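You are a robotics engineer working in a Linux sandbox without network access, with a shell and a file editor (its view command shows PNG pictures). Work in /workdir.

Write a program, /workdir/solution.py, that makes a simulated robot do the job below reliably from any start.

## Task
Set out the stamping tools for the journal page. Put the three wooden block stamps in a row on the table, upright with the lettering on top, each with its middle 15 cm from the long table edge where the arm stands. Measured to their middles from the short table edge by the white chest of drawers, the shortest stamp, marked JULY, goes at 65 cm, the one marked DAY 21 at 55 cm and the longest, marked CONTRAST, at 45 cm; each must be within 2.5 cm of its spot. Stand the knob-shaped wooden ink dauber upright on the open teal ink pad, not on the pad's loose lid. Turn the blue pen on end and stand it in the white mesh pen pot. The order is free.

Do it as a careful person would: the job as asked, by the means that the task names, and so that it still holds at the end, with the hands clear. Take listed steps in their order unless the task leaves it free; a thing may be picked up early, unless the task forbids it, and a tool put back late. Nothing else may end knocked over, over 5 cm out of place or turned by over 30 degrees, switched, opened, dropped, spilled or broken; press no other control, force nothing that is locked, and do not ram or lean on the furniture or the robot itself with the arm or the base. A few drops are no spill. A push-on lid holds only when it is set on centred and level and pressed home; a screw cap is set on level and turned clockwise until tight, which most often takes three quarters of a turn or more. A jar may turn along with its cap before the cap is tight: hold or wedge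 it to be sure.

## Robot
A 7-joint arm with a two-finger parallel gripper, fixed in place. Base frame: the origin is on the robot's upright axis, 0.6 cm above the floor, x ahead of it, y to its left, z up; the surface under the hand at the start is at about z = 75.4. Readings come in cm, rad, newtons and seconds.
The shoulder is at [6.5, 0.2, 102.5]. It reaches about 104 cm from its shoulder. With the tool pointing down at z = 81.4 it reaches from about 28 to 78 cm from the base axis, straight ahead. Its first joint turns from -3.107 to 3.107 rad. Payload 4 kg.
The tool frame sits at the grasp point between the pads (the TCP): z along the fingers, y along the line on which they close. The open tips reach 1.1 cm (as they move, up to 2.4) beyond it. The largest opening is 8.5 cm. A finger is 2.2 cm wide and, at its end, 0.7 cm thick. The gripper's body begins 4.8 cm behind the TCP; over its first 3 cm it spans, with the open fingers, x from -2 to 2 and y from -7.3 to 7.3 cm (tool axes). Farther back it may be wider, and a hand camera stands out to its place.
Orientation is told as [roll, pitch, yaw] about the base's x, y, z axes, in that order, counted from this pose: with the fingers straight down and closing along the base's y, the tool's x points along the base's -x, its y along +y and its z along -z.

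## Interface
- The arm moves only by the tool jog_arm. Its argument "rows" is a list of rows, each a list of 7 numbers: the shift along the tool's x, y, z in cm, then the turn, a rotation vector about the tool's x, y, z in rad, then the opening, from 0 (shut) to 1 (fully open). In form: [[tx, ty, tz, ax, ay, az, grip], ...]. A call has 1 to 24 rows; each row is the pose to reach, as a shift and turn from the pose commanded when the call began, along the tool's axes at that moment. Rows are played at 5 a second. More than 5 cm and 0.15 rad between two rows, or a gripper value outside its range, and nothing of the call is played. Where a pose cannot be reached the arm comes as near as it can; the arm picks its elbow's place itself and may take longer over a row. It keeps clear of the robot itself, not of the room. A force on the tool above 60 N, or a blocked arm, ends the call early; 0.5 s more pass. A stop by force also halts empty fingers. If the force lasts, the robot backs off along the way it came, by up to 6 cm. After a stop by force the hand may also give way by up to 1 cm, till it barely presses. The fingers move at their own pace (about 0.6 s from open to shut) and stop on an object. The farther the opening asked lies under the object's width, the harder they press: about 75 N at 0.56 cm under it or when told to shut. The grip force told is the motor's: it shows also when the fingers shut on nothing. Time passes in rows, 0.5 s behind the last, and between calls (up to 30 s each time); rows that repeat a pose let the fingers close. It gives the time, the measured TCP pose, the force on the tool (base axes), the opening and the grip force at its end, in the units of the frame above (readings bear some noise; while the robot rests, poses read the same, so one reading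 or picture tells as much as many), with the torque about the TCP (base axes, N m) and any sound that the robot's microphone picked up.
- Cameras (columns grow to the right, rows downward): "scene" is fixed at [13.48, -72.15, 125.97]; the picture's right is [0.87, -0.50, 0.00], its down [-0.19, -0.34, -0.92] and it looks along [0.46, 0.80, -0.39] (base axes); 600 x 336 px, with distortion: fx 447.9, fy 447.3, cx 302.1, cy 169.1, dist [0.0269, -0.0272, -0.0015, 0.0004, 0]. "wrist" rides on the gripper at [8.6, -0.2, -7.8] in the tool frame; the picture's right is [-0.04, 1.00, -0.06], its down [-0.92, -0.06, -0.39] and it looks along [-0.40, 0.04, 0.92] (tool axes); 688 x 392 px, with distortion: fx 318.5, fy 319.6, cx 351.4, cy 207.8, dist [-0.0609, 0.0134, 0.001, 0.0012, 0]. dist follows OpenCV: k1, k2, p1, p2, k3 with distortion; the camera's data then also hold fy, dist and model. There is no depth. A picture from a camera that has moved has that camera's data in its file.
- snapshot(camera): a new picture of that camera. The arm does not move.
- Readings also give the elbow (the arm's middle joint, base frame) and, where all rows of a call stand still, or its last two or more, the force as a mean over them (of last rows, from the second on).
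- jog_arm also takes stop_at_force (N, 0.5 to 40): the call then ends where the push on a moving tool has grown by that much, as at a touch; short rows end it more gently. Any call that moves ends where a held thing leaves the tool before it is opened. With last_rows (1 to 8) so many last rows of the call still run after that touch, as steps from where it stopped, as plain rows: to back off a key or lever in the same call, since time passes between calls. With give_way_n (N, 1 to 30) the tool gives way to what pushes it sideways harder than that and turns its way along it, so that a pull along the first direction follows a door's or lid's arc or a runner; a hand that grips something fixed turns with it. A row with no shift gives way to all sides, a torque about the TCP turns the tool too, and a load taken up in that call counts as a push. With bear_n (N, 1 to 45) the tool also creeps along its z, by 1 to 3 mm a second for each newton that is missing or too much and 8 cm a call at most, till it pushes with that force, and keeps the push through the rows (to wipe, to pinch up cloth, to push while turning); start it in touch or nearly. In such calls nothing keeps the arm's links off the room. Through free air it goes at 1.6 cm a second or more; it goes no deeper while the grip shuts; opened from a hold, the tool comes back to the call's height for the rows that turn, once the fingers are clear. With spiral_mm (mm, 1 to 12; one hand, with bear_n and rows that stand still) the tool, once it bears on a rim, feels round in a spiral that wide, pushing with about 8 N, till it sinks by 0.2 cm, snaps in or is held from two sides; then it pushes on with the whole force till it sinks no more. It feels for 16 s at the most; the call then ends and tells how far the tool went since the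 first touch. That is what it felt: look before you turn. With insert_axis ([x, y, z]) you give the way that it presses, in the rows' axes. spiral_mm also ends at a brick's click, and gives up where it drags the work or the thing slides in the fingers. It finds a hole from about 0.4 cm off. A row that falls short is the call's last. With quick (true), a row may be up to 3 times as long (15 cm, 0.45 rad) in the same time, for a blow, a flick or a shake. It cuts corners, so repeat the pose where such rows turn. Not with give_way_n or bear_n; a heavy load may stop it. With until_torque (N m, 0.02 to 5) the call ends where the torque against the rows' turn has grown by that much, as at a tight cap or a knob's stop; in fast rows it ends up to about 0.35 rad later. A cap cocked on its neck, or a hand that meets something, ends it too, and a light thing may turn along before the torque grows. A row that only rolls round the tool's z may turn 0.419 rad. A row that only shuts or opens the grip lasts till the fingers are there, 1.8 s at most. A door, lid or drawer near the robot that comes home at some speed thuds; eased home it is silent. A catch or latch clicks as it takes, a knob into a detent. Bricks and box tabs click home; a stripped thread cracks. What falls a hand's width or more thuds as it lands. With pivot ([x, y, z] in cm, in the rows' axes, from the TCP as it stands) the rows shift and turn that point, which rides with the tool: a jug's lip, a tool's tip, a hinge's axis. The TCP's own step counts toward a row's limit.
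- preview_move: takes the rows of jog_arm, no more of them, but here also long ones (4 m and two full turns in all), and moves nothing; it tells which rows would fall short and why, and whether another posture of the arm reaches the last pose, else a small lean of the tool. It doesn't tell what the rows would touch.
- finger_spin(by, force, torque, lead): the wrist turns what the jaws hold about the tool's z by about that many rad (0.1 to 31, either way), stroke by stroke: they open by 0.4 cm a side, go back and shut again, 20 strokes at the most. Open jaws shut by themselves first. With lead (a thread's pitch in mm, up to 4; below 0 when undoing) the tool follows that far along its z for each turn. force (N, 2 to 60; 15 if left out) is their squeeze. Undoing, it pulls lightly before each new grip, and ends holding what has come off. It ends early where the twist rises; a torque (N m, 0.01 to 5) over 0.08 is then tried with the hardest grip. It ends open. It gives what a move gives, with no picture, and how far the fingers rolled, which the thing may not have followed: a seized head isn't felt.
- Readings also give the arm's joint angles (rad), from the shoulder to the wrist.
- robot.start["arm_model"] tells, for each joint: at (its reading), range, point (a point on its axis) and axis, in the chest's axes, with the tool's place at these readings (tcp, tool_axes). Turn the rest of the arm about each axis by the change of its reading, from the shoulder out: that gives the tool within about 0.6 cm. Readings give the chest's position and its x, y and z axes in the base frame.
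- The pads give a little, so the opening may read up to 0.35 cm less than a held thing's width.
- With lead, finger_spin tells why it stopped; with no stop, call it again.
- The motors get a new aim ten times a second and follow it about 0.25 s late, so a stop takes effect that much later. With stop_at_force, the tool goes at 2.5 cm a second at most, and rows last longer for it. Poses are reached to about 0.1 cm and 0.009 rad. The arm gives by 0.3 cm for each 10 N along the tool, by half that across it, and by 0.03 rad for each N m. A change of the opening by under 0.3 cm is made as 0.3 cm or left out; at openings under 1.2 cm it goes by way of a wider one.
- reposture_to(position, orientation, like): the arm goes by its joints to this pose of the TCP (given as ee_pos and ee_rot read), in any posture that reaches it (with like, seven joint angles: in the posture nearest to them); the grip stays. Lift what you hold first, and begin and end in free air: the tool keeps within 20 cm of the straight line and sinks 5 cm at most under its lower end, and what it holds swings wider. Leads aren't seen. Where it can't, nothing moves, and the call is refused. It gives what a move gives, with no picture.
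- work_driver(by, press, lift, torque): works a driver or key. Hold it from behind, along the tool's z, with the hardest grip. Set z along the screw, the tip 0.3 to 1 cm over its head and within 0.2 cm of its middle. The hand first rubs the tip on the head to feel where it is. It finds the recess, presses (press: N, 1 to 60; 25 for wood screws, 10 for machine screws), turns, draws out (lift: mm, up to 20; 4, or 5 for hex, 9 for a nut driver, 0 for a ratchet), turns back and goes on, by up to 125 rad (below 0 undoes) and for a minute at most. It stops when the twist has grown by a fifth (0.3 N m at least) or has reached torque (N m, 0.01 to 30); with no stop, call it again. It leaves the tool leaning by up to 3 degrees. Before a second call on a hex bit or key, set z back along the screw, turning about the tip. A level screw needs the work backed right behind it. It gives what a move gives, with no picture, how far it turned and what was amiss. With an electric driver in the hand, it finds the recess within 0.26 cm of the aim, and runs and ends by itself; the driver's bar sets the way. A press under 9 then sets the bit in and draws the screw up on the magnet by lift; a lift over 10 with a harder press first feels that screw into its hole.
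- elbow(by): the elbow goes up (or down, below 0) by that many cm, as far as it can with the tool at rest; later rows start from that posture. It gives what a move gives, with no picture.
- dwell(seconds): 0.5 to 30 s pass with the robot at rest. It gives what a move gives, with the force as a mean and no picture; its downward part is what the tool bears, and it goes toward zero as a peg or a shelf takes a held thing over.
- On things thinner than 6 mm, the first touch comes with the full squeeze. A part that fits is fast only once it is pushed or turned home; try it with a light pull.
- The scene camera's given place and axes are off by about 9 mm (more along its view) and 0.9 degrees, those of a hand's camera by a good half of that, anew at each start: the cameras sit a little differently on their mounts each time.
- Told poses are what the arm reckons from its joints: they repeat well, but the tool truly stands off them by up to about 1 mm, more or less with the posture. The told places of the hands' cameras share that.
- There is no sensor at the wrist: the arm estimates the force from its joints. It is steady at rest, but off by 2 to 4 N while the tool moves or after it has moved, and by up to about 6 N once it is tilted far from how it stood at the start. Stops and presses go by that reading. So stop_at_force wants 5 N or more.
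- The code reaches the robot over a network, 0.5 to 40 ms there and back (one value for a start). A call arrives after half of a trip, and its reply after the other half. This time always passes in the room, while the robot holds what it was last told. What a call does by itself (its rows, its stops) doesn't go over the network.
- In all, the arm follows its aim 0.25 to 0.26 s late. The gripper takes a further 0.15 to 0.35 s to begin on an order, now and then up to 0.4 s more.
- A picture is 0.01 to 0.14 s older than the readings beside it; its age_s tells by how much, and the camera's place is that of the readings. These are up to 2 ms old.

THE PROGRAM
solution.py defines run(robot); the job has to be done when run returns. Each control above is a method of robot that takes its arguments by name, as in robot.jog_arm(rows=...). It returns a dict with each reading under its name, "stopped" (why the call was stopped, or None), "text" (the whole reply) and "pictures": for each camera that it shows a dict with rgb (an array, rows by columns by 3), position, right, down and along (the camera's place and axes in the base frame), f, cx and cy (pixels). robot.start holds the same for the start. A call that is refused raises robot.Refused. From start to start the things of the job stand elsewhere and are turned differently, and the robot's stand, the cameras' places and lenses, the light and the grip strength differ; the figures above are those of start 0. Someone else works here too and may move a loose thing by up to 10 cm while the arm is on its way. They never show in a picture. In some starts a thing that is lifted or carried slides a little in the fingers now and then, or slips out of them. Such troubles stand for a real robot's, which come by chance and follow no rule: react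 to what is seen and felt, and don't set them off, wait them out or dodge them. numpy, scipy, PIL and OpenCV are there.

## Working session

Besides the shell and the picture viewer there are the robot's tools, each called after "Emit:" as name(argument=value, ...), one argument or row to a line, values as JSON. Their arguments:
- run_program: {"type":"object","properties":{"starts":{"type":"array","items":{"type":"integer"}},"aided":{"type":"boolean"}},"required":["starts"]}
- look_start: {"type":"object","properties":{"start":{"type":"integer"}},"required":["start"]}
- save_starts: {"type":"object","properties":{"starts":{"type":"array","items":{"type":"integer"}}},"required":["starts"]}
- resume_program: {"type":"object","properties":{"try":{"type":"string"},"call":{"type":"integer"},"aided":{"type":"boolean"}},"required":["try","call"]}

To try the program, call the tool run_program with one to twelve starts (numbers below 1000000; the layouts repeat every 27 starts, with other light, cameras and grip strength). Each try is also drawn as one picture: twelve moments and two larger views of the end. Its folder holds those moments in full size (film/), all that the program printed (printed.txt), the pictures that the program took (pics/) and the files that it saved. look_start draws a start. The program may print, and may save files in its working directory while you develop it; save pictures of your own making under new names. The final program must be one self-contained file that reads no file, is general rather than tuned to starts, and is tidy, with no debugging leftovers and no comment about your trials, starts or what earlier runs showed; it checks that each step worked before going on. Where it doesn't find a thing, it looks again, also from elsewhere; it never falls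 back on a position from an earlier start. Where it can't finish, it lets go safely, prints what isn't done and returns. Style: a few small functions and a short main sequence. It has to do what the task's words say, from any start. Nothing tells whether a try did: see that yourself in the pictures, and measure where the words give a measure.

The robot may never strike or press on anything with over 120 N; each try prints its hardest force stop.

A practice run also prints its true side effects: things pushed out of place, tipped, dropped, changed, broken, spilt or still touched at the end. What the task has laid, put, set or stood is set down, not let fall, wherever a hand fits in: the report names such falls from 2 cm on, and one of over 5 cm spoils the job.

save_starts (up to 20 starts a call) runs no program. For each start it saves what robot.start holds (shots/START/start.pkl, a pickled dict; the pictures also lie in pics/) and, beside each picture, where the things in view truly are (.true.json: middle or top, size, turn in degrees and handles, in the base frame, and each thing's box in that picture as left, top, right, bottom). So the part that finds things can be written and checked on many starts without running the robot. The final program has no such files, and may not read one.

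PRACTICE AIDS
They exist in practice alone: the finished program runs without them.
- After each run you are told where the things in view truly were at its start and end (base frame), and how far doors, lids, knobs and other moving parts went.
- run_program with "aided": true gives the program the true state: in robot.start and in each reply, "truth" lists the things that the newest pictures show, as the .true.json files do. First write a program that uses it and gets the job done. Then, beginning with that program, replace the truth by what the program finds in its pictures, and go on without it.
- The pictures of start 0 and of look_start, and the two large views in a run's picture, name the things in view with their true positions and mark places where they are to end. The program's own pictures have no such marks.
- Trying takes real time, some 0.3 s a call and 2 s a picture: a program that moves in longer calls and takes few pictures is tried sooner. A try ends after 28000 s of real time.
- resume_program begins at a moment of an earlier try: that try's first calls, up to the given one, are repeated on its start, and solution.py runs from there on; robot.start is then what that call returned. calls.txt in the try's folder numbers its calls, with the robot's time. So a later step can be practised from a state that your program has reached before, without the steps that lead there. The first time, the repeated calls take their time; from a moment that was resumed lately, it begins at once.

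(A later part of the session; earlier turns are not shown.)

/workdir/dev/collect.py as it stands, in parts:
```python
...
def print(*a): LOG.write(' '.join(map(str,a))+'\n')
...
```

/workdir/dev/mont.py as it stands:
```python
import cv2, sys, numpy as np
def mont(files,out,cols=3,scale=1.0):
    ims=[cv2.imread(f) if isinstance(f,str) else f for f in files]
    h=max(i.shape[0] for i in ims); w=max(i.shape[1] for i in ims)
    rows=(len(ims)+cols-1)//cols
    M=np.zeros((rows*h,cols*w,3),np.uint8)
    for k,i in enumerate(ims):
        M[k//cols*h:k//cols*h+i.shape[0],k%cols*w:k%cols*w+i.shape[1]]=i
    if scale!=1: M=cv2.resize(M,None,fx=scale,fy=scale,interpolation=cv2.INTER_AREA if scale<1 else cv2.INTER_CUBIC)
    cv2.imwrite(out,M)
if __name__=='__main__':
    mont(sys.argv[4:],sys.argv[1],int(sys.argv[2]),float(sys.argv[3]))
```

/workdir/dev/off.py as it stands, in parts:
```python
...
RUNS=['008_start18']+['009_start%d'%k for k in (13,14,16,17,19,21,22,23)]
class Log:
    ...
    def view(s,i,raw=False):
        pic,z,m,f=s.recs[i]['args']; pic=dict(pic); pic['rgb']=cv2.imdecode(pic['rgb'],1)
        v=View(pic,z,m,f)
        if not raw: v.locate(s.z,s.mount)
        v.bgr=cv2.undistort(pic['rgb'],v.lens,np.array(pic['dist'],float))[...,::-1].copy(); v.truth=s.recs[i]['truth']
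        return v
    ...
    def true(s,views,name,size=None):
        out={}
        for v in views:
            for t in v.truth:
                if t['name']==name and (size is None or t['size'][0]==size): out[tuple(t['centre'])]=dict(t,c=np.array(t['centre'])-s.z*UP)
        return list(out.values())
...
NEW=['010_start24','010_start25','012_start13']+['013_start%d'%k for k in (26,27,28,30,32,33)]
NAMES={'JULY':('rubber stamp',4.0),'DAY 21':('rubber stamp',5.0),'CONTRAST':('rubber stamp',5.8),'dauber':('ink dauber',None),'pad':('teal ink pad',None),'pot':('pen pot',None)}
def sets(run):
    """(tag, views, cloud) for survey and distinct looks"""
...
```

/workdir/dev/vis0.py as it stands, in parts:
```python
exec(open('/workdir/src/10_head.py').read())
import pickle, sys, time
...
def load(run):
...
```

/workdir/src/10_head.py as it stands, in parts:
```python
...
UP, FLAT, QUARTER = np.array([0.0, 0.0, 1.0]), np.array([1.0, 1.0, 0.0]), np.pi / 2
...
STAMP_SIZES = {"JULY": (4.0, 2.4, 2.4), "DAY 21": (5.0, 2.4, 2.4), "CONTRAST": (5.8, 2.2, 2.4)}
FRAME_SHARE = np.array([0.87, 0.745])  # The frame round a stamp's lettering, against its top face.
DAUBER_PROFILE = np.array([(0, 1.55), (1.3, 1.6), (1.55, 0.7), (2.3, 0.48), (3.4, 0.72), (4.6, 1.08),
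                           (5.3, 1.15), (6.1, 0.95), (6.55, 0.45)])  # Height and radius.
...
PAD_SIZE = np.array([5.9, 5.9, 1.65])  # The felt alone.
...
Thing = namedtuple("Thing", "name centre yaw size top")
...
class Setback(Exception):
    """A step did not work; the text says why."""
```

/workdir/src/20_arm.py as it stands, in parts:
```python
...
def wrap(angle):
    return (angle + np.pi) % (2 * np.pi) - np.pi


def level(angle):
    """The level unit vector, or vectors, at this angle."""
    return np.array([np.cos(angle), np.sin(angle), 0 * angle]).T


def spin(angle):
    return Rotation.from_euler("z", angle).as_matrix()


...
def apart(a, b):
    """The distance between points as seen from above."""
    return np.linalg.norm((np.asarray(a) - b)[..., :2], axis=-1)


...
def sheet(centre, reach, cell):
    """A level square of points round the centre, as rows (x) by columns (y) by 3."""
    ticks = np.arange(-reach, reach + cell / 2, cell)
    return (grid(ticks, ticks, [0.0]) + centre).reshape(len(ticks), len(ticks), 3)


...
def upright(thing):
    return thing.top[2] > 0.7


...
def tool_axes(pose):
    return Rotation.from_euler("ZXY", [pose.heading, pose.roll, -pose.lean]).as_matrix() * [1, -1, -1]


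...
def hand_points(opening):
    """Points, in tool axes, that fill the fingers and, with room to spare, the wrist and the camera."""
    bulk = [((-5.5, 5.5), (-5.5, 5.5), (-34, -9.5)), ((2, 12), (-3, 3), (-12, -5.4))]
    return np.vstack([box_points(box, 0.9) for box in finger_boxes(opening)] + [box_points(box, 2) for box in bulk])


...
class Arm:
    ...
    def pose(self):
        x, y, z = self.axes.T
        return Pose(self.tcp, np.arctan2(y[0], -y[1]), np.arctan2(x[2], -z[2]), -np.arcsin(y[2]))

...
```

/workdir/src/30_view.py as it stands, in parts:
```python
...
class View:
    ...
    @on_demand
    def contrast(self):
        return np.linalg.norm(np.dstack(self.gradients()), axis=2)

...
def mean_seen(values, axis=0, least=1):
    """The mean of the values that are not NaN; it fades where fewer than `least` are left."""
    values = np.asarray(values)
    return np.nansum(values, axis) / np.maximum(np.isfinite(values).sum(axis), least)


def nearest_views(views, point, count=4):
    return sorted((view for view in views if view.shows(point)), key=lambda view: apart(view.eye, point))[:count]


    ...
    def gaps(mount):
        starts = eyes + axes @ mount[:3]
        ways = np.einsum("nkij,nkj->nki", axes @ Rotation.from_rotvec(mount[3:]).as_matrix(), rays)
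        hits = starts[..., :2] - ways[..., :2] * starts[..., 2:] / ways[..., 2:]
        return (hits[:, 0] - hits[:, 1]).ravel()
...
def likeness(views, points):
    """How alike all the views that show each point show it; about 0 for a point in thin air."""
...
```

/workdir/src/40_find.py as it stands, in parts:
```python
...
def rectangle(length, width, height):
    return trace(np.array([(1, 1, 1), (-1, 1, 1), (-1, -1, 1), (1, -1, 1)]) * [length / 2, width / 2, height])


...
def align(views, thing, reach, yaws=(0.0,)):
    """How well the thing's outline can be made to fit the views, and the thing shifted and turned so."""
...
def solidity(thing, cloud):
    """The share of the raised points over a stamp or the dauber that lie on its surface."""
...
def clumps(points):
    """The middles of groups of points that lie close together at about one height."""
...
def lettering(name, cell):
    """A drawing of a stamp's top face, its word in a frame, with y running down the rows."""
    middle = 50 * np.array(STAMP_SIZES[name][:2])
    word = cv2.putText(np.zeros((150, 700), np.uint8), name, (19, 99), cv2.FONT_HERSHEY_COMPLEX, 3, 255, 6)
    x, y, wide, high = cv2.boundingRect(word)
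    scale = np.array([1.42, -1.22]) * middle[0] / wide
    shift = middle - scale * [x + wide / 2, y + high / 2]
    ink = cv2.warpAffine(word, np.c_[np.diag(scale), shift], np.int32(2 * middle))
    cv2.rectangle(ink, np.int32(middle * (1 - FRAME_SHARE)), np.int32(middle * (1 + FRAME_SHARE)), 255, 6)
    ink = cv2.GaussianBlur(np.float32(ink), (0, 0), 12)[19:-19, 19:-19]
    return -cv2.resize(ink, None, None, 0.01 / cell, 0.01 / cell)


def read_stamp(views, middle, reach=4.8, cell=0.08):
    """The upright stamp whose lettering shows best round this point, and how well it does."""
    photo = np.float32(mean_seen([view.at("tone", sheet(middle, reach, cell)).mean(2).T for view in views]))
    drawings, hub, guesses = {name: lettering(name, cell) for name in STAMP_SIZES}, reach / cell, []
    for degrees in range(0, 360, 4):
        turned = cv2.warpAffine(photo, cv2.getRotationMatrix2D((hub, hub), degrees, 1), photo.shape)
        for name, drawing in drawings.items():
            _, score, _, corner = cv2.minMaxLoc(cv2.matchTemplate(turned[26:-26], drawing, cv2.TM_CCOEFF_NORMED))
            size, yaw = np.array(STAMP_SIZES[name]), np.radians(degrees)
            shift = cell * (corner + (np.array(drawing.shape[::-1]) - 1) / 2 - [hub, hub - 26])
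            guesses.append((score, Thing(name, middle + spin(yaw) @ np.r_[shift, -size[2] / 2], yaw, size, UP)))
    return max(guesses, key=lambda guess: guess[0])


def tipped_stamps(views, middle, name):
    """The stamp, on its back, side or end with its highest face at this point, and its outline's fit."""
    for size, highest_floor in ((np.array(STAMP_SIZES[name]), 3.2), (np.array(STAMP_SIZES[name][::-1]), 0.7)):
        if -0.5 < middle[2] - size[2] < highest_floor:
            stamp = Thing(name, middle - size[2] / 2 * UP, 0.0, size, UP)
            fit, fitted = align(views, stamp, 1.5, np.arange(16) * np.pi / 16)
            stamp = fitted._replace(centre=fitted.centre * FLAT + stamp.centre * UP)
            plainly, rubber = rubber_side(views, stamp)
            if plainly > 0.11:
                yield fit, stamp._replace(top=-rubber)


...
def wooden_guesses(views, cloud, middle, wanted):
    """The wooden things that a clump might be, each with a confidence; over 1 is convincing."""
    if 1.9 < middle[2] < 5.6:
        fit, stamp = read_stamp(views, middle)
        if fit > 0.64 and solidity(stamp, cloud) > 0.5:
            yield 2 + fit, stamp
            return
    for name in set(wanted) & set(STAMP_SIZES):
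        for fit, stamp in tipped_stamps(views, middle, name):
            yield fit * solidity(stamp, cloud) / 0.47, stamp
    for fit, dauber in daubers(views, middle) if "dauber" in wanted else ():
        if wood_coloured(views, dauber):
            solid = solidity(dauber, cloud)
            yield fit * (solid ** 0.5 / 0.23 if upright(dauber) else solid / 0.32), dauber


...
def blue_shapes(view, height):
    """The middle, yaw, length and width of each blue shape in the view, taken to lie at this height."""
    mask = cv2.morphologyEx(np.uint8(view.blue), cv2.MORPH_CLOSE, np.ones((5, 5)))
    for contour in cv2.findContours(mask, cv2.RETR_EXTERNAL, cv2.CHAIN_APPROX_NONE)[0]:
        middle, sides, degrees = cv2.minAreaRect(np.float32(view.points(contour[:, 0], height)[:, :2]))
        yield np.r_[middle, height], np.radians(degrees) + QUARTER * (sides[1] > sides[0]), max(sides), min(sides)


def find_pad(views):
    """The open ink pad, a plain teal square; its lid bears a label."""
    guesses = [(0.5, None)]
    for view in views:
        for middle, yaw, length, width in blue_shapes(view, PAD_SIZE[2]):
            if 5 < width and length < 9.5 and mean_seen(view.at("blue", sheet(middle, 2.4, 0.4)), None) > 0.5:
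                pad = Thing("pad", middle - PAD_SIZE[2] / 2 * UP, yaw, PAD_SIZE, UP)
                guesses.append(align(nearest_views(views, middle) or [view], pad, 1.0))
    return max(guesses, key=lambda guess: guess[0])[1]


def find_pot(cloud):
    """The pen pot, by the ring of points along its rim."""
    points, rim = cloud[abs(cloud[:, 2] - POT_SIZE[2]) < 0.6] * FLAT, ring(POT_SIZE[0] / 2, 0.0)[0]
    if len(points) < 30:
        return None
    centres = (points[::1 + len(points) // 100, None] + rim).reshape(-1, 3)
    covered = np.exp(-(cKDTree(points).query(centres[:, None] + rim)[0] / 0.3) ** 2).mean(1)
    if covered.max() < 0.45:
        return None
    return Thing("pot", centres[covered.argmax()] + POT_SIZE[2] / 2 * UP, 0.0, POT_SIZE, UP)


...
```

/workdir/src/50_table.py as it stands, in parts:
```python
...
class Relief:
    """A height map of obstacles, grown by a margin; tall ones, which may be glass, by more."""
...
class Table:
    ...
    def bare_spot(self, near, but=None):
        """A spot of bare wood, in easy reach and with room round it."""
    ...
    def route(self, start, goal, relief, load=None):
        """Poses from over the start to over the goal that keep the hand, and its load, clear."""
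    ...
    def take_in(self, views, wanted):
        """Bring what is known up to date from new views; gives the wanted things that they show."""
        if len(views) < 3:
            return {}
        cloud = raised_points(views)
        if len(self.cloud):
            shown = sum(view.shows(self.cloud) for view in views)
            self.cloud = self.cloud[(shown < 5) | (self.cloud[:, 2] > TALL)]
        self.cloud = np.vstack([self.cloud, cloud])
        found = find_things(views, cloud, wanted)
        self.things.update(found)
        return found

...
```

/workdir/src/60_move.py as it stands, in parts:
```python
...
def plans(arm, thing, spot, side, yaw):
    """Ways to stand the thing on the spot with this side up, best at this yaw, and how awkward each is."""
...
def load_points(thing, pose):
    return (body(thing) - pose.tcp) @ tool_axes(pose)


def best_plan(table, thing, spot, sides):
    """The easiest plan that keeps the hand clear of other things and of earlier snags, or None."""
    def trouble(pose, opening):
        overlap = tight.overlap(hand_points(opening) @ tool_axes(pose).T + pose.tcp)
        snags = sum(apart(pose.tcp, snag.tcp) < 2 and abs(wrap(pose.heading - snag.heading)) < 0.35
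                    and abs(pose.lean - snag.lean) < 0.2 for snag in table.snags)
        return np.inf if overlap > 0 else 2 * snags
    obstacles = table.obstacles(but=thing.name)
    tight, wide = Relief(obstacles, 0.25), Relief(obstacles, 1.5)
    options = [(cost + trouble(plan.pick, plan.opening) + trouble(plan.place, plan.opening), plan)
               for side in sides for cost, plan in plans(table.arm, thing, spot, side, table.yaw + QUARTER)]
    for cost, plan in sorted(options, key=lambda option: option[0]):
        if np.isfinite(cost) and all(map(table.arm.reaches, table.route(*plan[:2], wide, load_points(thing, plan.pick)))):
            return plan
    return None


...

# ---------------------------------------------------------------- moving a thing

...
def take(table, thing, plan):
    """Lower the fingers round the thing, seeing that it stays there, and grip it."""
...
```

```bash
cd /workdir && python - <<'E'
p='src/40_find.py'; s=open(p).read()
s=s.replace('''    x, y, wide, high = cv2.boundingRect(word)
    scale = np.array([1.42, -1.22]) * middle[0] / wide
''','''    word = word[:, ndimage.maximum_filter1d(word.max(0), 12) > 0]  # Close up the gaps.
    x, y, wide, high = cv2.boundingRect(word)
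    scale = np.array([1.44, -1.18]) * middle[0] / wide
''')
s=s.replace('''    cv2.rectangle(ink, np.int32(middle * (1 - FRAME_SHARE)), np.int32(middle * (1 + FRAME_SHARE)), 255, 6)
    ink = cv2.GaussianBlur(np.float32(ink), (0, 0), 12)[19:-19, 19:-19]
''','''    cv2.rectangle(ink, (31, 31), np.int32(2 * middle) - 31, 255, 6)
    ink = cv2.GaussianBlur(np.float32(ink), (0, 0), 12)[20:-20, 20:-20]
''')
s=s.replace('''    """A drawing of a stamp's top face, its word in a frame, with y running down the rows."""''','''    """A stamp's top face, its word in a frame, drawn in tenths of a mm with y running down the rows."""''')
s=s.replace('''    photo = np.float32(mean_seen([view.at("tone", sheet(middle, reach, cell)).mean(2).T for view in views]))
''','''    photo = mean_seen([view.at("tone", sheet(middle, reach, cell)).mean(2).T for view in views])
    photo = cv2.GaussianBlur(np.float32(photo), (0, 0), 0.8)
''')
open(p,'w').write(s)
p='src/10_head.py'; s=open(p).read()
s=s.replace('''FRAME_SHARE = np.array([0.87, 0.745])  # The frame round a stamp's lettering, against its top face.
''','')
open(p,'w').write(s)
E
cat > dev/t33.py <<'E'
from off import *
D=[d for k in '01' for d in pickle.load(open(f'stamps{k}.pkl','rb'))]
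class V:
    def __init__(s,p): s.p=np.float32(p).transpose(1,0,2)
    def at(s,*a): return s.p
R={}
for d in D:
    if d['m'][2]>5.6: continue
    f,st=read_stamp([V(d['photo'])],d['m']); sol=solidity(st,d['pts']); w=d['who'][0] if d['who'] else None
    if w and w[1]<10:
        k='true' if st.name==w[0] and apart(st.centre,w[2])<0.5 and sol>0.5 else 'MISS'
    elif sol>0.5: k='tipped' if w else 'other'
    else: continue
    R.setdefault((k,d['tag']=='survey'),[]).append((round(f,2),d['run'][-7:],d['tag'],st.name,d['m'].round(1).tolist(),round(float(sol),2)))
for k,v in R.items():
    v.sort(reverse=k[0]!='true'); print(k,len(v),'median',v[len(v)//2][0]); [print('    ',*x) for x in v[:7]]
E
cd dev; python t33.py
```

```text
('true', False) 169 median 0.87
     0.68 start26 dauber67 JULY [37.2, 11.1, 2.5] 0.98
     0.69 start27 dauber93 DAY 21 [41.4, 9.3, 2.5] 0.95
     0.7 start27 DAY 21191 CONTRAST [42.0, -2.0, 2.6] 0.92
     0.71 start33 CONTRAST73 DAY 21 [35.0, 3.7, 2.4] 0.96
     0.72 start18 stamps DAY 21 [73.7, -3.3, 2.6] 0.69
     0.73 start32 dauber67 JULY [35.4, 7.0, 2.4] 0.96
     0.73 start33 DAY 2161 DAY 21 [34.9, 3.7, 2.4] 0.92
('other', False) 281 median 0.52
     0.66 start28 dauber113 DAY 21 [80.8, 19.6, 1.9] 0.62
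     0.66 start25 dauber91 DAY 21 [81.5, 1.0, 2.0] 0.73
     0.66 start18 stamps DAY 21 [82.7, -5.8, 2.0] 0.61
     0.66 start14 pad DAY 21 [75.9, -7.1, 2.0] 0.68
     0.65 start28 pad105 DAY 21 [78.8, 18.0, 1.9] 0.72
     0.65 start13 dauber106 DAY 21 [79.7, 4.0, 1.9] 0.66
     0.63 start14 pad JULY [78.9, -3.6, 2.0] 0.71
('MISS', False) 2 median 0.36
     0.53 start18 pad JULY [75.2, -10.8, 2.4] 0.81
     0.36 start21 stamps JULY [68.6, -12.6, 4.1] 0.39
('tipped', False) 50 median 0.36
     0.47 start27 DAY 2150 DAY 21 [54.1, 30.4, 2.5] 0.53
     0.47 start21 lying JULY [39.7, 20.5, 2.0] 0.53
     0.46 start21 ontable JULY [39.5, 20.4, 2.2] 0.61
     0.46 start19 lying DAY 21 [46.9, 19.7, 2.2] 0.69
     0.46 start16 side DAY 21 [42.2, 21.2, 2.2] 0.72
     0.45 start19 ontable DAY 21 [47.4, 19.9, 2.2] 0.65
     0.44 start27 DAY 2155 DAY 21 [54.3, 30.7, 2.6] 0.56
('other', True) 370 median 0.44
     0.62 start23 survey JULY [80.5, -11.2, 2.0] 0.61
     0.61 start27 survey CONTRAST [73.6, 31.5, 2.2] 0.68
     0.61 start25 survey CONTRAST [68.7, 25.5, 2.3] 0.74
     0.6 start32 survey CONTRAST [68.7, 14.2, 2.2] 0.77
     0.59 start33 survey CONTRAST [68.6, 28.5, 2.2] 0.72
     0.59 start32 survey CONTRAST [73.2, 15.3, 2.2] 0.73
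     0.59 start26 survey CONTRAST [69.7, 20.4, 2.1] 0.59
('true', True) 52 median 0.83
     0.74 start14 survey DAY 21 [68.4, -5.4, 2.3] 0.97
     0.74 start28 survey DAY 21 [68.9, 21.4, 2.4] 0.97
     0.74 start30 survey DAY 21 [72.3, -0.4, 2.5] 0.96
     0.76 start19 survey DAY 21 [78.2, 7.6, 2.5] 0.92
     0.77 start16 survey DAY 21 [71.6, 5.2, 2.4] 0.97
     0.77 start21 survey DAY 21 [70.9, 8.7, 2.3] 0.95
     0.78 start26 survey DAY 21 [71.6, -4.7, 2.4] 0.98
('MISS', True) 2 median 0.52
     0.55 start19 survey DAY 21 [79.1, -4.8, 2.2] 0.63
     0.52 start23 survey CONTRAST [69.2, -23.9, 2.1] 0.38
('tipped', True) 2 median 0.25
     0.34 start13 survey JULY [40.0, 13.1, 2.2] 0.81
     0.25 start13 survey DAY 21 [40.0, -1.0, 3.8] 0.82
```

```bash
cd /workdir && cat > dev/t34.py <<'E'
from off import *
D=[];PD=[];GH=[]
import scipy.sparse.csgraph as G
for run in (RUNS+NEW)[int(sys.argv[1])::2]:
    for L,tag,vs,cloud in sets(run):
        if tag=='survey': ov=vs
        for m in clumps(cloud):
            near=nearest_views(vs,m)
            if 1.9<m[2]<5.6 and len(near)>1 and apart(near[0].eye,m)<0.55*near[0].eye[2]:
                f,st=read_stamp(near,m); sol=solidity(st,cloud)
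                if f>0.55 and sol>0.4:
                    o,st2=align(near,st,0.25); T=[t for t in L.true(vs,*NAMES[st.name]) if apart(t['c'],st.centre)<0.6]
                    D.append((bool(T),f,sol,o,*([apart(T[0]['c'],s.centre) for s in (st,st2)]+[(s.centre-T[0]['c'])[2] for s in (st,st2)] if T else [0]*4)))
        T=L.true(vs,'teal ink pad')
        for view in vs:
            for middle, yaw, length, width in blue_shapes(view, PAD_SIZE[2]):
                if 5 < width and length < 9.5:
                    felt=sheet(middle,2.0,0.1)
                    PD.append((any(apart(t['c'],middle)<2 for t in T),mean_seen(view.at("blue", sheet(middle, 2.4, 0.4)), None),np.nanmedian(view.at('contrast',felt)),np.nanpercentile(view.at('contrast',felt),25),any(apart(t['c'],middle)<3 for t in L.true([view],'ink dauber'))))
        c=cloud[cloud[:,2]>4]
        if len(c) and run in NEW:
            TT=list({(t['name'],*t['centre']):t for v in vs for t in v.truth if 'centre' in t and 'tilt' in t and 'size' in t}.values())
            lab=np.zeros(len(c))
            for t in TT: lab[(apart(c,np.array(t['centre']))<max(t['size'][:2])/2+1.2)&(t['centre'][2]+max(t['size'][2],t['size'][0]*(t['tilt']>20))/2+0.8-L.z>c[:,2])]={'jar band':2,'rinse jar':2,'pen pot':3,'ink dauber':4}.get(t['name'],1)
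            lab[((c-L.O)@spin(L.th))[:,1]<0]=5
            GH.append(np.c_[lab,np.full(len(c),tag=='survey'),likeness(ov,c),likeness(vs,c),np.full(len(c),NEW.index(run)),(c-L.O)@spin(L.th)])
pickle.dump((D,PD,np.vstack(GH)),open(f'r{sys.argv[1]}.pkl','wb'))
E
cat > dev/t35.py <<'E'
import pickle,numpy as np
np.set_printoptions(precision=3,suppress=True,linewidth=200)
R=[pickle.load(open(f'r{k}.pkl','rb')) for k in '01']
D,PD,GH=(np.vstack([np.array(r[k],float) for r in R]) for k in range(3))
for k in (1,0):
    d=D[D[:,0]==k]; print('stamp',k,len(d)); print(np.percentile(np.c_[d[:,1:],d[:,1]*d[:,2]*d[:,3],d[:,1]*d[:,3]],[0,2,10,50,90,98,100],axis=0).T[[0,1,2,7,8]+[3,4,5,6]*k])
for k in ((1,0),(1,1),(0,0)):
    d=PD[(PD[:,0]==k[0])&(PD[:,4]==k[1])&(PD[:,1]>0.3)]; print('pad',k,len(d)); print(np.nanpercentile(d[:,1:4],[0,2,10,50,90,98,100],axis=0).T)
for s in (1,0):
  for k,n in enumerate('ghost other jar pot dauber off'.split()):
    d=GH[(GH[:,0]==k)&(GH[:,1]==s)]
    if len(d): print(s,n,len(d),np.percentile(d[:,2],[10,50,90,98]),np.percentile(d[:,3],[10,50,90,98]),'kept',((d[:,2]>0.15)|(d[:,3]>0.6)).mean().round(2))
E
cd dev; export OMP_NUM_THREADS=1 OPENCV_FOR_THREADS_NUM=1; python t34.py 0 & python t34.py 1; wait; python t35.py
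```

```text
stamp 1 221
[[ 0.682  0.725  0.795  0.865  0.906  0.922  0.933]
 [ 0.615  0.701  0.915  0.965  0.985  0.989  0.991]
 [ 0.69   0.714  0.755  0.852  0.919  0.94   0.95 ]
 [ 0.398  0.498  0.566  0.697  0.787  0.81   0.837]
 [ 0.513  0.556  0.614  0.73   0.815  0.84   0.86 ]
 [ 0.005  0.014  0.037  0.095  0.176  0.216  0.325]
 [ 0.025  0.034  0.051  0.125  0.212  0.275  0.303]
 [-0.343 -0.235 -0.157 -0.043  0.073  0.141  0.217]
 [-0.703 -0.318 -0.192 -0.03   0.094  0.167  0.353]]
stamp 0 127
[[0.551 0.551 0.553 0.574 0.606 0.656 0.663]
 [0.426 0.453 0.544 0.653 0.721 0.796 0.827]
 [0.067 0.218 0.247 0.293 0.584 0.685 0.704]
 [0.025 0.071 0.086 0.107 0.208 0.302 0.332]
 [0.037 0.121 0.14  0.168 0.329 0.448 0.461]]
pad (1, 0) 380
[[0.92  0.995 1.    1.    1.    1.    1.   ]
 [0.006 0.006 0.007 0.012 0.017 0.02  0.028]
 [0.004 0.004 0.005 0.009 0.013 0.014 0.021]]
pad (1, 1) 45
[[0.484 0.491 0.517 0.549 0.627 0.644 0.652]
 [0.048 0.058 0.071 0.093 0.114 0.123 0.131]
 [0.023 0.027 0.033 0.047 0.059 0.069 0.074]]
pad (0, 0) 48
[[0.3   0.309 0.755 0.958 0.998 1.    1.   ]
 [0.021 0.025 0.028 0.049 0.064 0.08  0.204]
 [0.006 0.009 0.016 0.025 0.041 0.052 0.126]]
1 ghost 33 [0.104 0.276 0.45  0.466] [0.104 0.276 0.45  0.466] kept 0.88
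1 other 1569 [0.36  0.711 0.873 0.922] [0.36  0.711 0.873 0.922] kept 0.98
1 jar 1239 [0.076 0.288 0.768 0.862] [0.076 0.288 0.768 0.862] kept 0.77
1 pot 6709 [0.424 0.735 0.85  0.893] [0.424 0.735 0.85  0.893] kept 0.97
1 dauber 1213 [0.257 0.546 0.729 0.795] [0.257 0.546 0.729 0.795] kept 0.95
1 off 1064 [0.133 0.323 0.685 0.834] [0.133 0.323 0.685 0.834] kept 0.88
0 ghost 1584 [-0.08  -0.008  0.087  0.265] [0.048 0.205 0.527 0.886] kept 0.12
0 other 2110 [-0.041  0.009  0.771  0.899] [0.49  0.701 0.863 0.926] kept 0.76
0 jar 6758 [-0.014  0.216  0.561  0.792] [0.286 0.589 0.843 0.902] kept 0.74
0 pot 27814 [0.048 0.686 0.842 0.886] [0.54  0.771 0.902 0.932] kept 0.91
0 dauber 5562 [-0.013  0.339  0.686  0.769] [0.451 0.699 0.848 0.902] kept 0.86
0 off 776 [-0.051 -0.012  0.036  0.119] [0.035 0.157 0.444 0.53 ] kept 0.01
```

```bash
cd /workdir && cat > dev/t36.py <<'E'
from off import *
PD=[]
for run in (RUNS+NEW)[int(sys.argv[1])::2]:
    for L,tag,vs,cloud in sets(run):
        T=L.true(vs,'teal ink pad')
        for view in vs:
            for middle, yaw, length, width in blue_shapes(view, PAD_SIZE[2]):
                if 5 < width and length < 9.5:
                    pad = Thing("pad", middle - PAD_SIZE[2] / 2 * UP, yaw, PAD_SIZE, UP); near=nearest_views(vs, middle) or [view]
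                    fit,pad=align(near,pad,1.0)
                    def bl(side,q):
                        pts=rectangle(side,side,PAD_SIZE[2]/2)[0]@spin(pad.yaw).T+pad.centre
                        return np.percentile(mean_seen([v.at('tone',pts) for v in near])@[-1,0,1],q)
                    PD.append((any(apart(t['c'],middle)<2 for t in T),any(apart(t['c'],middle)<3 for t in L.true([view],'ink dauber')),fit,bl(4.6,50),bl(6.9,50),bl(4.6,50)-bl(6.9,50),bl(4.4,70)-bl(6.9,50),pad.centre[2]))
pickle.dump(PD,open(f'p{sys.argv[1]}.pkl','wb'))
E
cd dev; export OMP_NUM_THREADS=1 OPENCV_FOR_THREADS_NUM=1; python t36.py 0 & python t36.py 1; wait; python - <<'E'
import pickle,numpy as np
np.set_printoptions(precision=2,suppress=True,linewidth=200)
PD=np.vstack([np.array(pickle.load(open(f'p{k}.pkl','rb')),float) for k in '01'])
for k in ((1,0),(1,1),(0,0)):
    d=PD[(PD[:,0]==k[0])&(PD[:,1]==k[1])]; print('pad',k,len(d)); print(np.nanpercentile(d[:,2:],[0,2,10,50,90,98,100],axis=0).T)
E
```

```text
pad (1, 0) 380
[[0.6  0.77 0.93 0.94 0.94 0.95 0.96]
 [0.59 0.59 0.71 0.79 0.9  1.   1.  ]
 [0.   0.18 0.3  0.39 0.5  0.59 0.69]
 [0.24 0.27 0.34 0.4  0.46 0.56 0.76]
 [0.25 0.28 0.35 0.41 0.47 0.57 0.84]
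 [0.42 0.5  0.58 0.67 0.78 0.88 1.46]]
pad (1, 1) 45
[[0.87 0.87 0.88 0.92 0.94 0.94 0.94]
 [0.36 0.36 0.46 0.67 0.82 0.87 0.87]
 [0.22 0.22 0.26 0.38 0.46 0.49 0.49]
 [0.13 0.13 0.14 0.3  0.38 0.38 0.38]
 [0.27 0.27 0.28 0.36 0.39 0.4  0.4 ]
 [0.62 0.62 0.66 0.78 0.87 0.94 0.94]]
pad (0, 0) 194
[[ 0.07  0.13  0.37  0.94  0.95  0.95  0.96]
 [-0.11  0.09  0.1   0.15  1.64  2.09  2.15]
 [-0.18 -0.12 -0.03  0.07  0.26  0.48  0.83]
 [-0.07 -0.01  0.02  0.07  1.04  1.94  2.2 ]
 [-0.06 -0.    0.03  0.08  1.48  2.2   2.33]
 [ 0.22  0.27  0.36  0.46  0.94  1.38  1.46]]
```

```bash
cd /workdir/dev; python - <<'E'
import pickle,numpy as np
np.set_printoptions(precision=2,suppress=True,linewidth=200)
PD=np.vstack([np.array(pickle.load(open(f'p{k}.pkl','rb')),float) for k in '01'])
d=PD[PD[:,0]==0]; print(np.sort(d[d[:,2]>0.5,6])[-12:], np.sort(d[d[:,6]>0.17,2])[-12:]); print(np.sort(PD[PD[:,0]==1,2])[:12])
E
cd ..; python - <<'E'
p='src/40_find.py'; s=open(p).read()
old=s[s.index('def find_pad'):s.index('def find_pot')]
new='''def find_pad(views):
    """The open ink pad: unlike the label on its lid, the square of felt is much bluer than its rim."""
    def blueness(side):
        points = rectangle(side, side, PAD_SIZE[2] / 2)[0] @ spin(pad.yaw).T + pad.centre
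        return mean_seen([view.at("tone", points) for view in near]) @ [-1, 0, 1]
    guesses = [(0.65, None)]
    for middle, yaw, length, width in (shape for view in views for shape in blue_shapes(view, PAD_SIZE[2])):
        if 5 < width and length < 9.5 and (near := nearest_views(views, middle)):
            fit, pad = align(near, Thing("pad", middle - PAD_SIZE[2] / 2 * UP, yaw, PAD_SIZE, UP), 1.0)
            if np.percentile(blueness(PAD_SIZE[0] - 1.5), 70) - np.median(blueness(PAD_SIZE[0] + 1)) > 0.2:
                guesses.append((fit, pad))
    return max(guesses, key=lambda guess: guess[0])[1]


'''
s=s.replace(old,new)
s=s.replace('''        if fit > 0.64 and solidity(stamp, cloud) > 0.5:
''','''        if fit > 0.62 and fit * solidity(stamp, cloud) * align(views, stamp, 0.25)[0] > 0.37:
''')
s=s.replace("if plainly > 0.11:","if plainly > 0.13:")
open(p,'w').write(s)
p='src/50_table.py'; s=open(p).read()
s=s.replace('''        self.cloud = np.vstack([self.cloud, cloud])
''','''        real = (likeness(self.overview, cloud) > 0.15) | (likeness(views, cloud) > 0.65)
        self.cloud = np.vstack([self.cloud, cloud[real]])
''')
open(p,'w').write(s)
E
```

```text
[0.16 0.16 0.17 0.17 0.17 0.17 0.17 0.18 0.18 0.21 0.27 0.53] [0.42 0.43 0.44 0.48 0.56 0.81 0.91 0.93 0.94 0.94 0.94 0.94]
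[0.6  0.64 0.64 0.64 0.64 0.69 0.76 0.76 0.78 0.85 0.87 0.87]
```

```bash
cd /workdir/dev; python - <<'E'
s=open('t36.py').read()
a=s.index("                    def bl("); b=s.index("pickle.dump")
s=s[:a]+'''                    def bl(side):
                        pts=rectangle(side,side,PAD_SIZE[2]/2)[0]@spin(pad.yaw).T+pad.centre
                        return np.nanmedian([v.at('tone',pts) for v in near],axis=(0,1))
                    d=bl(4.6)-bl(6.9)
                    PD.append((any(apart(t['c'],middle)<2 for t in T),any(apart(t['c'],middle)<3 for t in L.true([view],'ink dauber')),fit,*d,d[2]-d[0],d[2]-2*d[0],d[1]-d[0],bl(4.6)@[-1,0,1],len(near)))
'''+s[b:]
open('t36.py','w').write(s)
E
export OMP_NUM_THREADS=1 OPENCV_FOR_THREADS_NUM=1; python t36.py 0 & python t36.py 1; wait; python - <<'E'
import pickle,numpy as np
np.set_printoptions(precision=2,suppress=True,linewidth=200)
PD=np.vstack([np.array(pickle.load(open(f'p{k}.pkl','rb')),float) for k in '01'])
for k in ((1,0),(1,1),(0,0)):
    d=PD[(PD[:,0]==k[0])&(PD[:,1]==k[1])&(PD[:,2]>0.65)&(PD[:,-1]>1)]; print('pad',k,len(d)); print(np.nanpercentile(d[:,3:-1],[0,2,10,50,90,98,100],axis=0).T)
E
```

```text
pad (1, 0) 370
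[[-0.09  0.12  0.17  0.23  0.33  0.41  0.47]
 [ 0.31  0.4   0.42  0.44  0.47  0.52  0.59]
 [ 0.46  0.53  0.55  0.58  0.61  0.65  0.69]
 [ 0.19  0.22  0.26  0.35  0.41  0.42  0.55]
 [-0.25 -0.2  -0.07  0.12  0.23  0.3   0.64]
 [ 0.07  0.09  0.14  0.21  0.27  0.29  0.4 ]
 [ 0.58  0.59  0.71  0.79  0.9   1.    1.01]]
pad (1, 1) 45
[[0.13 0.14 0.14 0.19 0.23 0.23 0.23]
 [0.34 0.34 0.37 0.38 0.39 0.4  0.4 ]
 [0.44 0.44 0.47 0.48 0.51 0.51 0.52]
 [0.25 0.26 0.26 0.3  0.33 0.34 0.34]
 [0.03 0.03 0.04 0.13 0.19 0.2  0.21]
 [0.15 0.15 0.16 0.19 0.24 0.26 0.26]
 [0.51 0.51 0.57 0.7  0.8  0.84 0.84]]
pad (0, 0) 161
[[ 0.62  0.65  0.74  0.81  0.86  0.92  0.95]
 [ 0.53  0.56  0.62  0.67  0.7   0.71  0.72]
 [ 0.61  0.66  0.72  0.77  0.8   0.81  0.81]
 [-0.25 -0.2  -0.1  -0.03  0.02  0.05  0.14]
 [-1.17 -1.1  -0.95 -0.84 -0.71 -0.59 -0.51]
 [-0.36 -0.27 -0.19 -0.13 -0.09 -0.04  0.02]
 [ 0.09  0.1   0.11  0.15  0.23  0.35  0.36]]
```

```bash
cd /workdir; python - <<'E'
p='src/40_find.py'; s=open(p).read()
old=s[s.index('def find_pad'):s.index('def find_pot')]
new='''def tealness(views, pad):
    """How much more teal a pad's middle is than its rim: about 0 for the felt, -0.8 for the lid's label."""
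    squares = [rectangle(side, side, pad.size[2] / 2)[0] @ spin(pad.yaw).T for side in pad.size[0] + [-1.3, 1]]
    felt, rim = (np.nanmedian([view.at("tone", pad.centre + square) for view in views], (0, 1)) for square in squares)
    return (felt - rim) @ [-2, 0, 1]


def find_pad(views):
    """The open ink pad, by its square of teal felt."""
    guesses = [(-0.38, None)]
    for middle, yaw, length, width in (shape for view in views for shape in blue_shapes(view, PAD_SIZE[2])):
        if 5 < width and length < 9.5 and len(near := nearest_views(views, middle)) > 1:
            fit, pad = align(near, Thing("pad", middle - PAD_SIZE[2] / 2 * UP, yaw, PAD_SIZE, UP), 1.0)
            if fit > 0.7:
                guesses.append((tealness(near, pad), pad))
    return max(guesses, key=lambda guess: guess[0])[1]


'''
s=s.replace(old,new)
open(p,'w').write(s)
p='src/60_move.py'; s=open(p).read()
old=s[s.index('def best_plan'):s.index('# ---------------------------------------------------------------- moving a thing')]
new='''def best_plan(table, thing, spot, sides, margin):
    """The easiest plan that keeps the hand clear of other things and of earlier snags, or None."""
    def trouble(pose, opening):
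        overlap = tight.overlap(hand_points(opening) @ tool_axes(pose).T + pose.tcp)
        snags = sum(apart(pose.tcp, snag.tcp) < 2 and abs(wrap(pose.heading - snag.heading)) < 0.35
                    and abs(pose.lean - snag.lean) < 0.2 for snag in table.snags)
        return np.inf if overlap > 0 else 2 * snags
    obstacles = table.obstacles(but=thing.name)
    tight, wide = Relief(obstacles + min(margin, 0) * UP, max(margin, 0)), Relief(obstacles, 1.5)
    options = [(cost + trouble(plan.pick, plan.opening) + trouble(plan.place, plan.opening), plan)
               for side in sides for cost, plan in plans(table.arm, thing, spot, side, table.yaw + QUARTER)]
    for _, plan in sorted((option for option in options if np.isfinite(option[0])), key=lambda option: option[0]):
        if all(map(table.arm.reaches, table.route(plan.pick, plan.place, wide, load_points(thing, plan.pick)))):
            return plan
    return None


def plan_move(table, thing, spot):
    """A plan that takes the thing to its spot or, failing that, to a bare one where it is easier to take."""
    bare, flank = table.bare_spot(thing.centre, but=thing.name), level(thing.yaw + QUARTER)
    aims = [(spot, [thing.top])] if upright(thing) or thing.name == "pen" else []
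    if not aims:
        aims.append((bare, [flank, -flank] if thing.top[2] < -0.7 else [thing.top]))
    if apart(bare, thing.centre) > 2:
        aims.append((bare, [UP]))
    for margin, (aim, sides) in product((0.25, -0.8), aims):
        if plan := best_plan(table, thing, aim, sides, margin):
            return plan
    raise Setback("the fingers cannot get at it")


'''
s=s.replace(old,new)
open(p,'w').write(s)
E
grep -v '^    #' runs/013_start28/notes.txt | grep -i 'pen\|SETB' | cut -c1-200 | sed -n 7,34p;  grep -v '^    #' runs/013_start27/notes.txt | grep -i 'dauber' | cut -c1-200 | sed -n 4,24p
```

```text
MOVE SETBACK it was lost on the way
MOVE SETBACK it was lost on the way
LOOK v118:123 cpu11 [ [55.45 18.39  0.47] pen] -> <pen c[55.43 18.4   0.47] y0.16 h0.9 top[0.99 0.16 0.  ]> 
PLAN_MOVE v128:128 cpu0  -> [([60.73 19.25  2.61] h0.16 l-0.10) ([35.73 -8.54 12.47] h-1.54 l1.47) 0.95 2.75 <pen c[ 35.79 -10.67   7.1 ] y-1.54 h13.3 top[-0. -0.  1.]>] 
        TRUE fineliner pen 1.0 55.2 17.0 75.8 93.0 90
        TRUE fineliner pen 1.0 55.2 17.0 75.7 93.0 90
MOVE SETBACK it was lost on the way
LOOK v130:135 cpu9 [ [53.95 14.59  1.  ] pen] -> <pen c[55.5  17.07  0.47] y0.06 h0.9 top[1.   0.06 0.  ]> 
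PLAN_MOVE v140:140 cpu0  -> [([60.86 17.37  2.61] h0.06 l-0.10) ([35.76 -8.34 12.47] h-1.54 l1.47) 0.95 2.75 <pen c[ 35.83 -10.48   7.1 ] y-1.54 h13.3 top[-0. -0.  1.]>] 
        TRUE fineliner pen 1.0 42.6 -5.2 92.5 22.0 21
        TRUE fineliner pen 1.0 35.7 -10.7 93.4 1.0 1
        TRUE fineliner pen 1.0 35.7 -10.5 83.4 2.0 0
        TRUE fineliner pen 1.0 35.7 -10.5 81.9 2.0 0
        TRUE fineliner pen 1.0 35.7 -10.6 81.9 1.0 0
        TRUE fineliner pen 1.0 35.8 -10.6 81.9 1.0 0
LOOK v142:147 cpu6 [ [ 35.83 -10.48   7.1 ] pen] -> <pen c[ 35.9  -10.58   7.1 ] y0.00 h13.3 top[0. 0. 1.]> 
LOOK v167:172 cpu6 [ [ 35.9  -10.58   7.1 ] pen] -> <pen c[ 35.84 -10.42   7.1 ] y0.00 h13.3 top[0. 0. 1.]> 
LOOK v93:98 cpu10 [ [59.26 14.19  3.81] dauber] -> <dauber c[59.27 14.18  3.6 ] y-0.14 h6.6 top[0. 0. 1.]> 
PLAN_MOVE v103:103 cpu1  -> [([58.69 14.03  6.58] h0.26 l0.55) ([87.28 16.55  7.93] h0.20 l0.55) 2.35 5.35 <dauber c[87.87 16.67  4.95] y-0.20 h6.6 top[0. 0. 1.]>] 
        TRUE ink dauber 3.2 59.3 14.1 79.0 38.0 0
        TRUE ink dauber 3.2 57.1 13.0 77.1 119.0 95
LOOK v105:110 cpu12 [ [66.32 15.08  1.  ] dauber] -> <dauber c[56.97 12.97  1.82] y3.46 h2.7 top[-0.95 -0.31 -0.09]> 
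LOOK v110:115 cpu11 [ [56.97 12.97  1.82] dauber] -> <dauber c[57.03 13.04  1.71] y3.44 h2.7 top[-0.96 -0.29 -0.09]> 
PLAN_MOVE v120:120 cpu1  -> [([54.33 12.22  3.23] h0.29 l0.80) ([42.72 31.95  6.1 ] h-0.45 l-0.86) 2.35 5.35 <dauber c[41.12 32.72  3.42] y-3.59 h6.8 top[ 0. -0.  1.]>] 
        TRUE ink dauber 3.2 57.1 13.0 77.1 117.0 95
        TRUE ink dauber 3.2 41.1 32.8 81.8 0.0 0
        TRUE ink dauber 3.2 41.0 32.7 80.2 0.0 0
        TRUE ink dauber 3.2 41.1 32.8 78.7 0.0 0
LOOK v122:127 cpu8 [ [41.12 32.72  3.42] dauber] -> <dauber c[41.06 32.84  3.49] y-0.08 h6.6 top[0. 0. 1.]> 
PLAN_MOVE v132:132 cpu1  -> [([41.04 32.24  6.47] h1.55 l0.55) ([87.3  16.52  7.93] h0.20 l0.55) 2.35 5.35 <dauber c[87.88 16.64  4.95] y-1.43 h6.6 top[ 0. -0.  1.]>] 
        TRUE ink dauber 3.2 74.7 25.9 81.8 -55.0 1
        TRUE ink dauber 3.2 87.8 16.6 82.2 -77.0 1
        TRUE ink dauber 3.2 87.8 16.6 82.3 -77.0 1
        TRUE ink dauber 3.2 87.9 16.6 81.3 -77.0 1
        TRUE ink dauber 3.2 87.9 16.6 80.5 -77.0 0
        TRUE ink dauber 3.2 87.9 16.7 80.5 -77.0 1
        TRUE ink dauber 3.2 87.9 16.6 80.4 -77.0 0
LOOK v135:140 cpu11 [ [87.88 16.64  4.95] dauber] -> <dauber c[87.95 16.73  5.05] y-0.07 h6.6 top[0. 0. 1.]> 
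```

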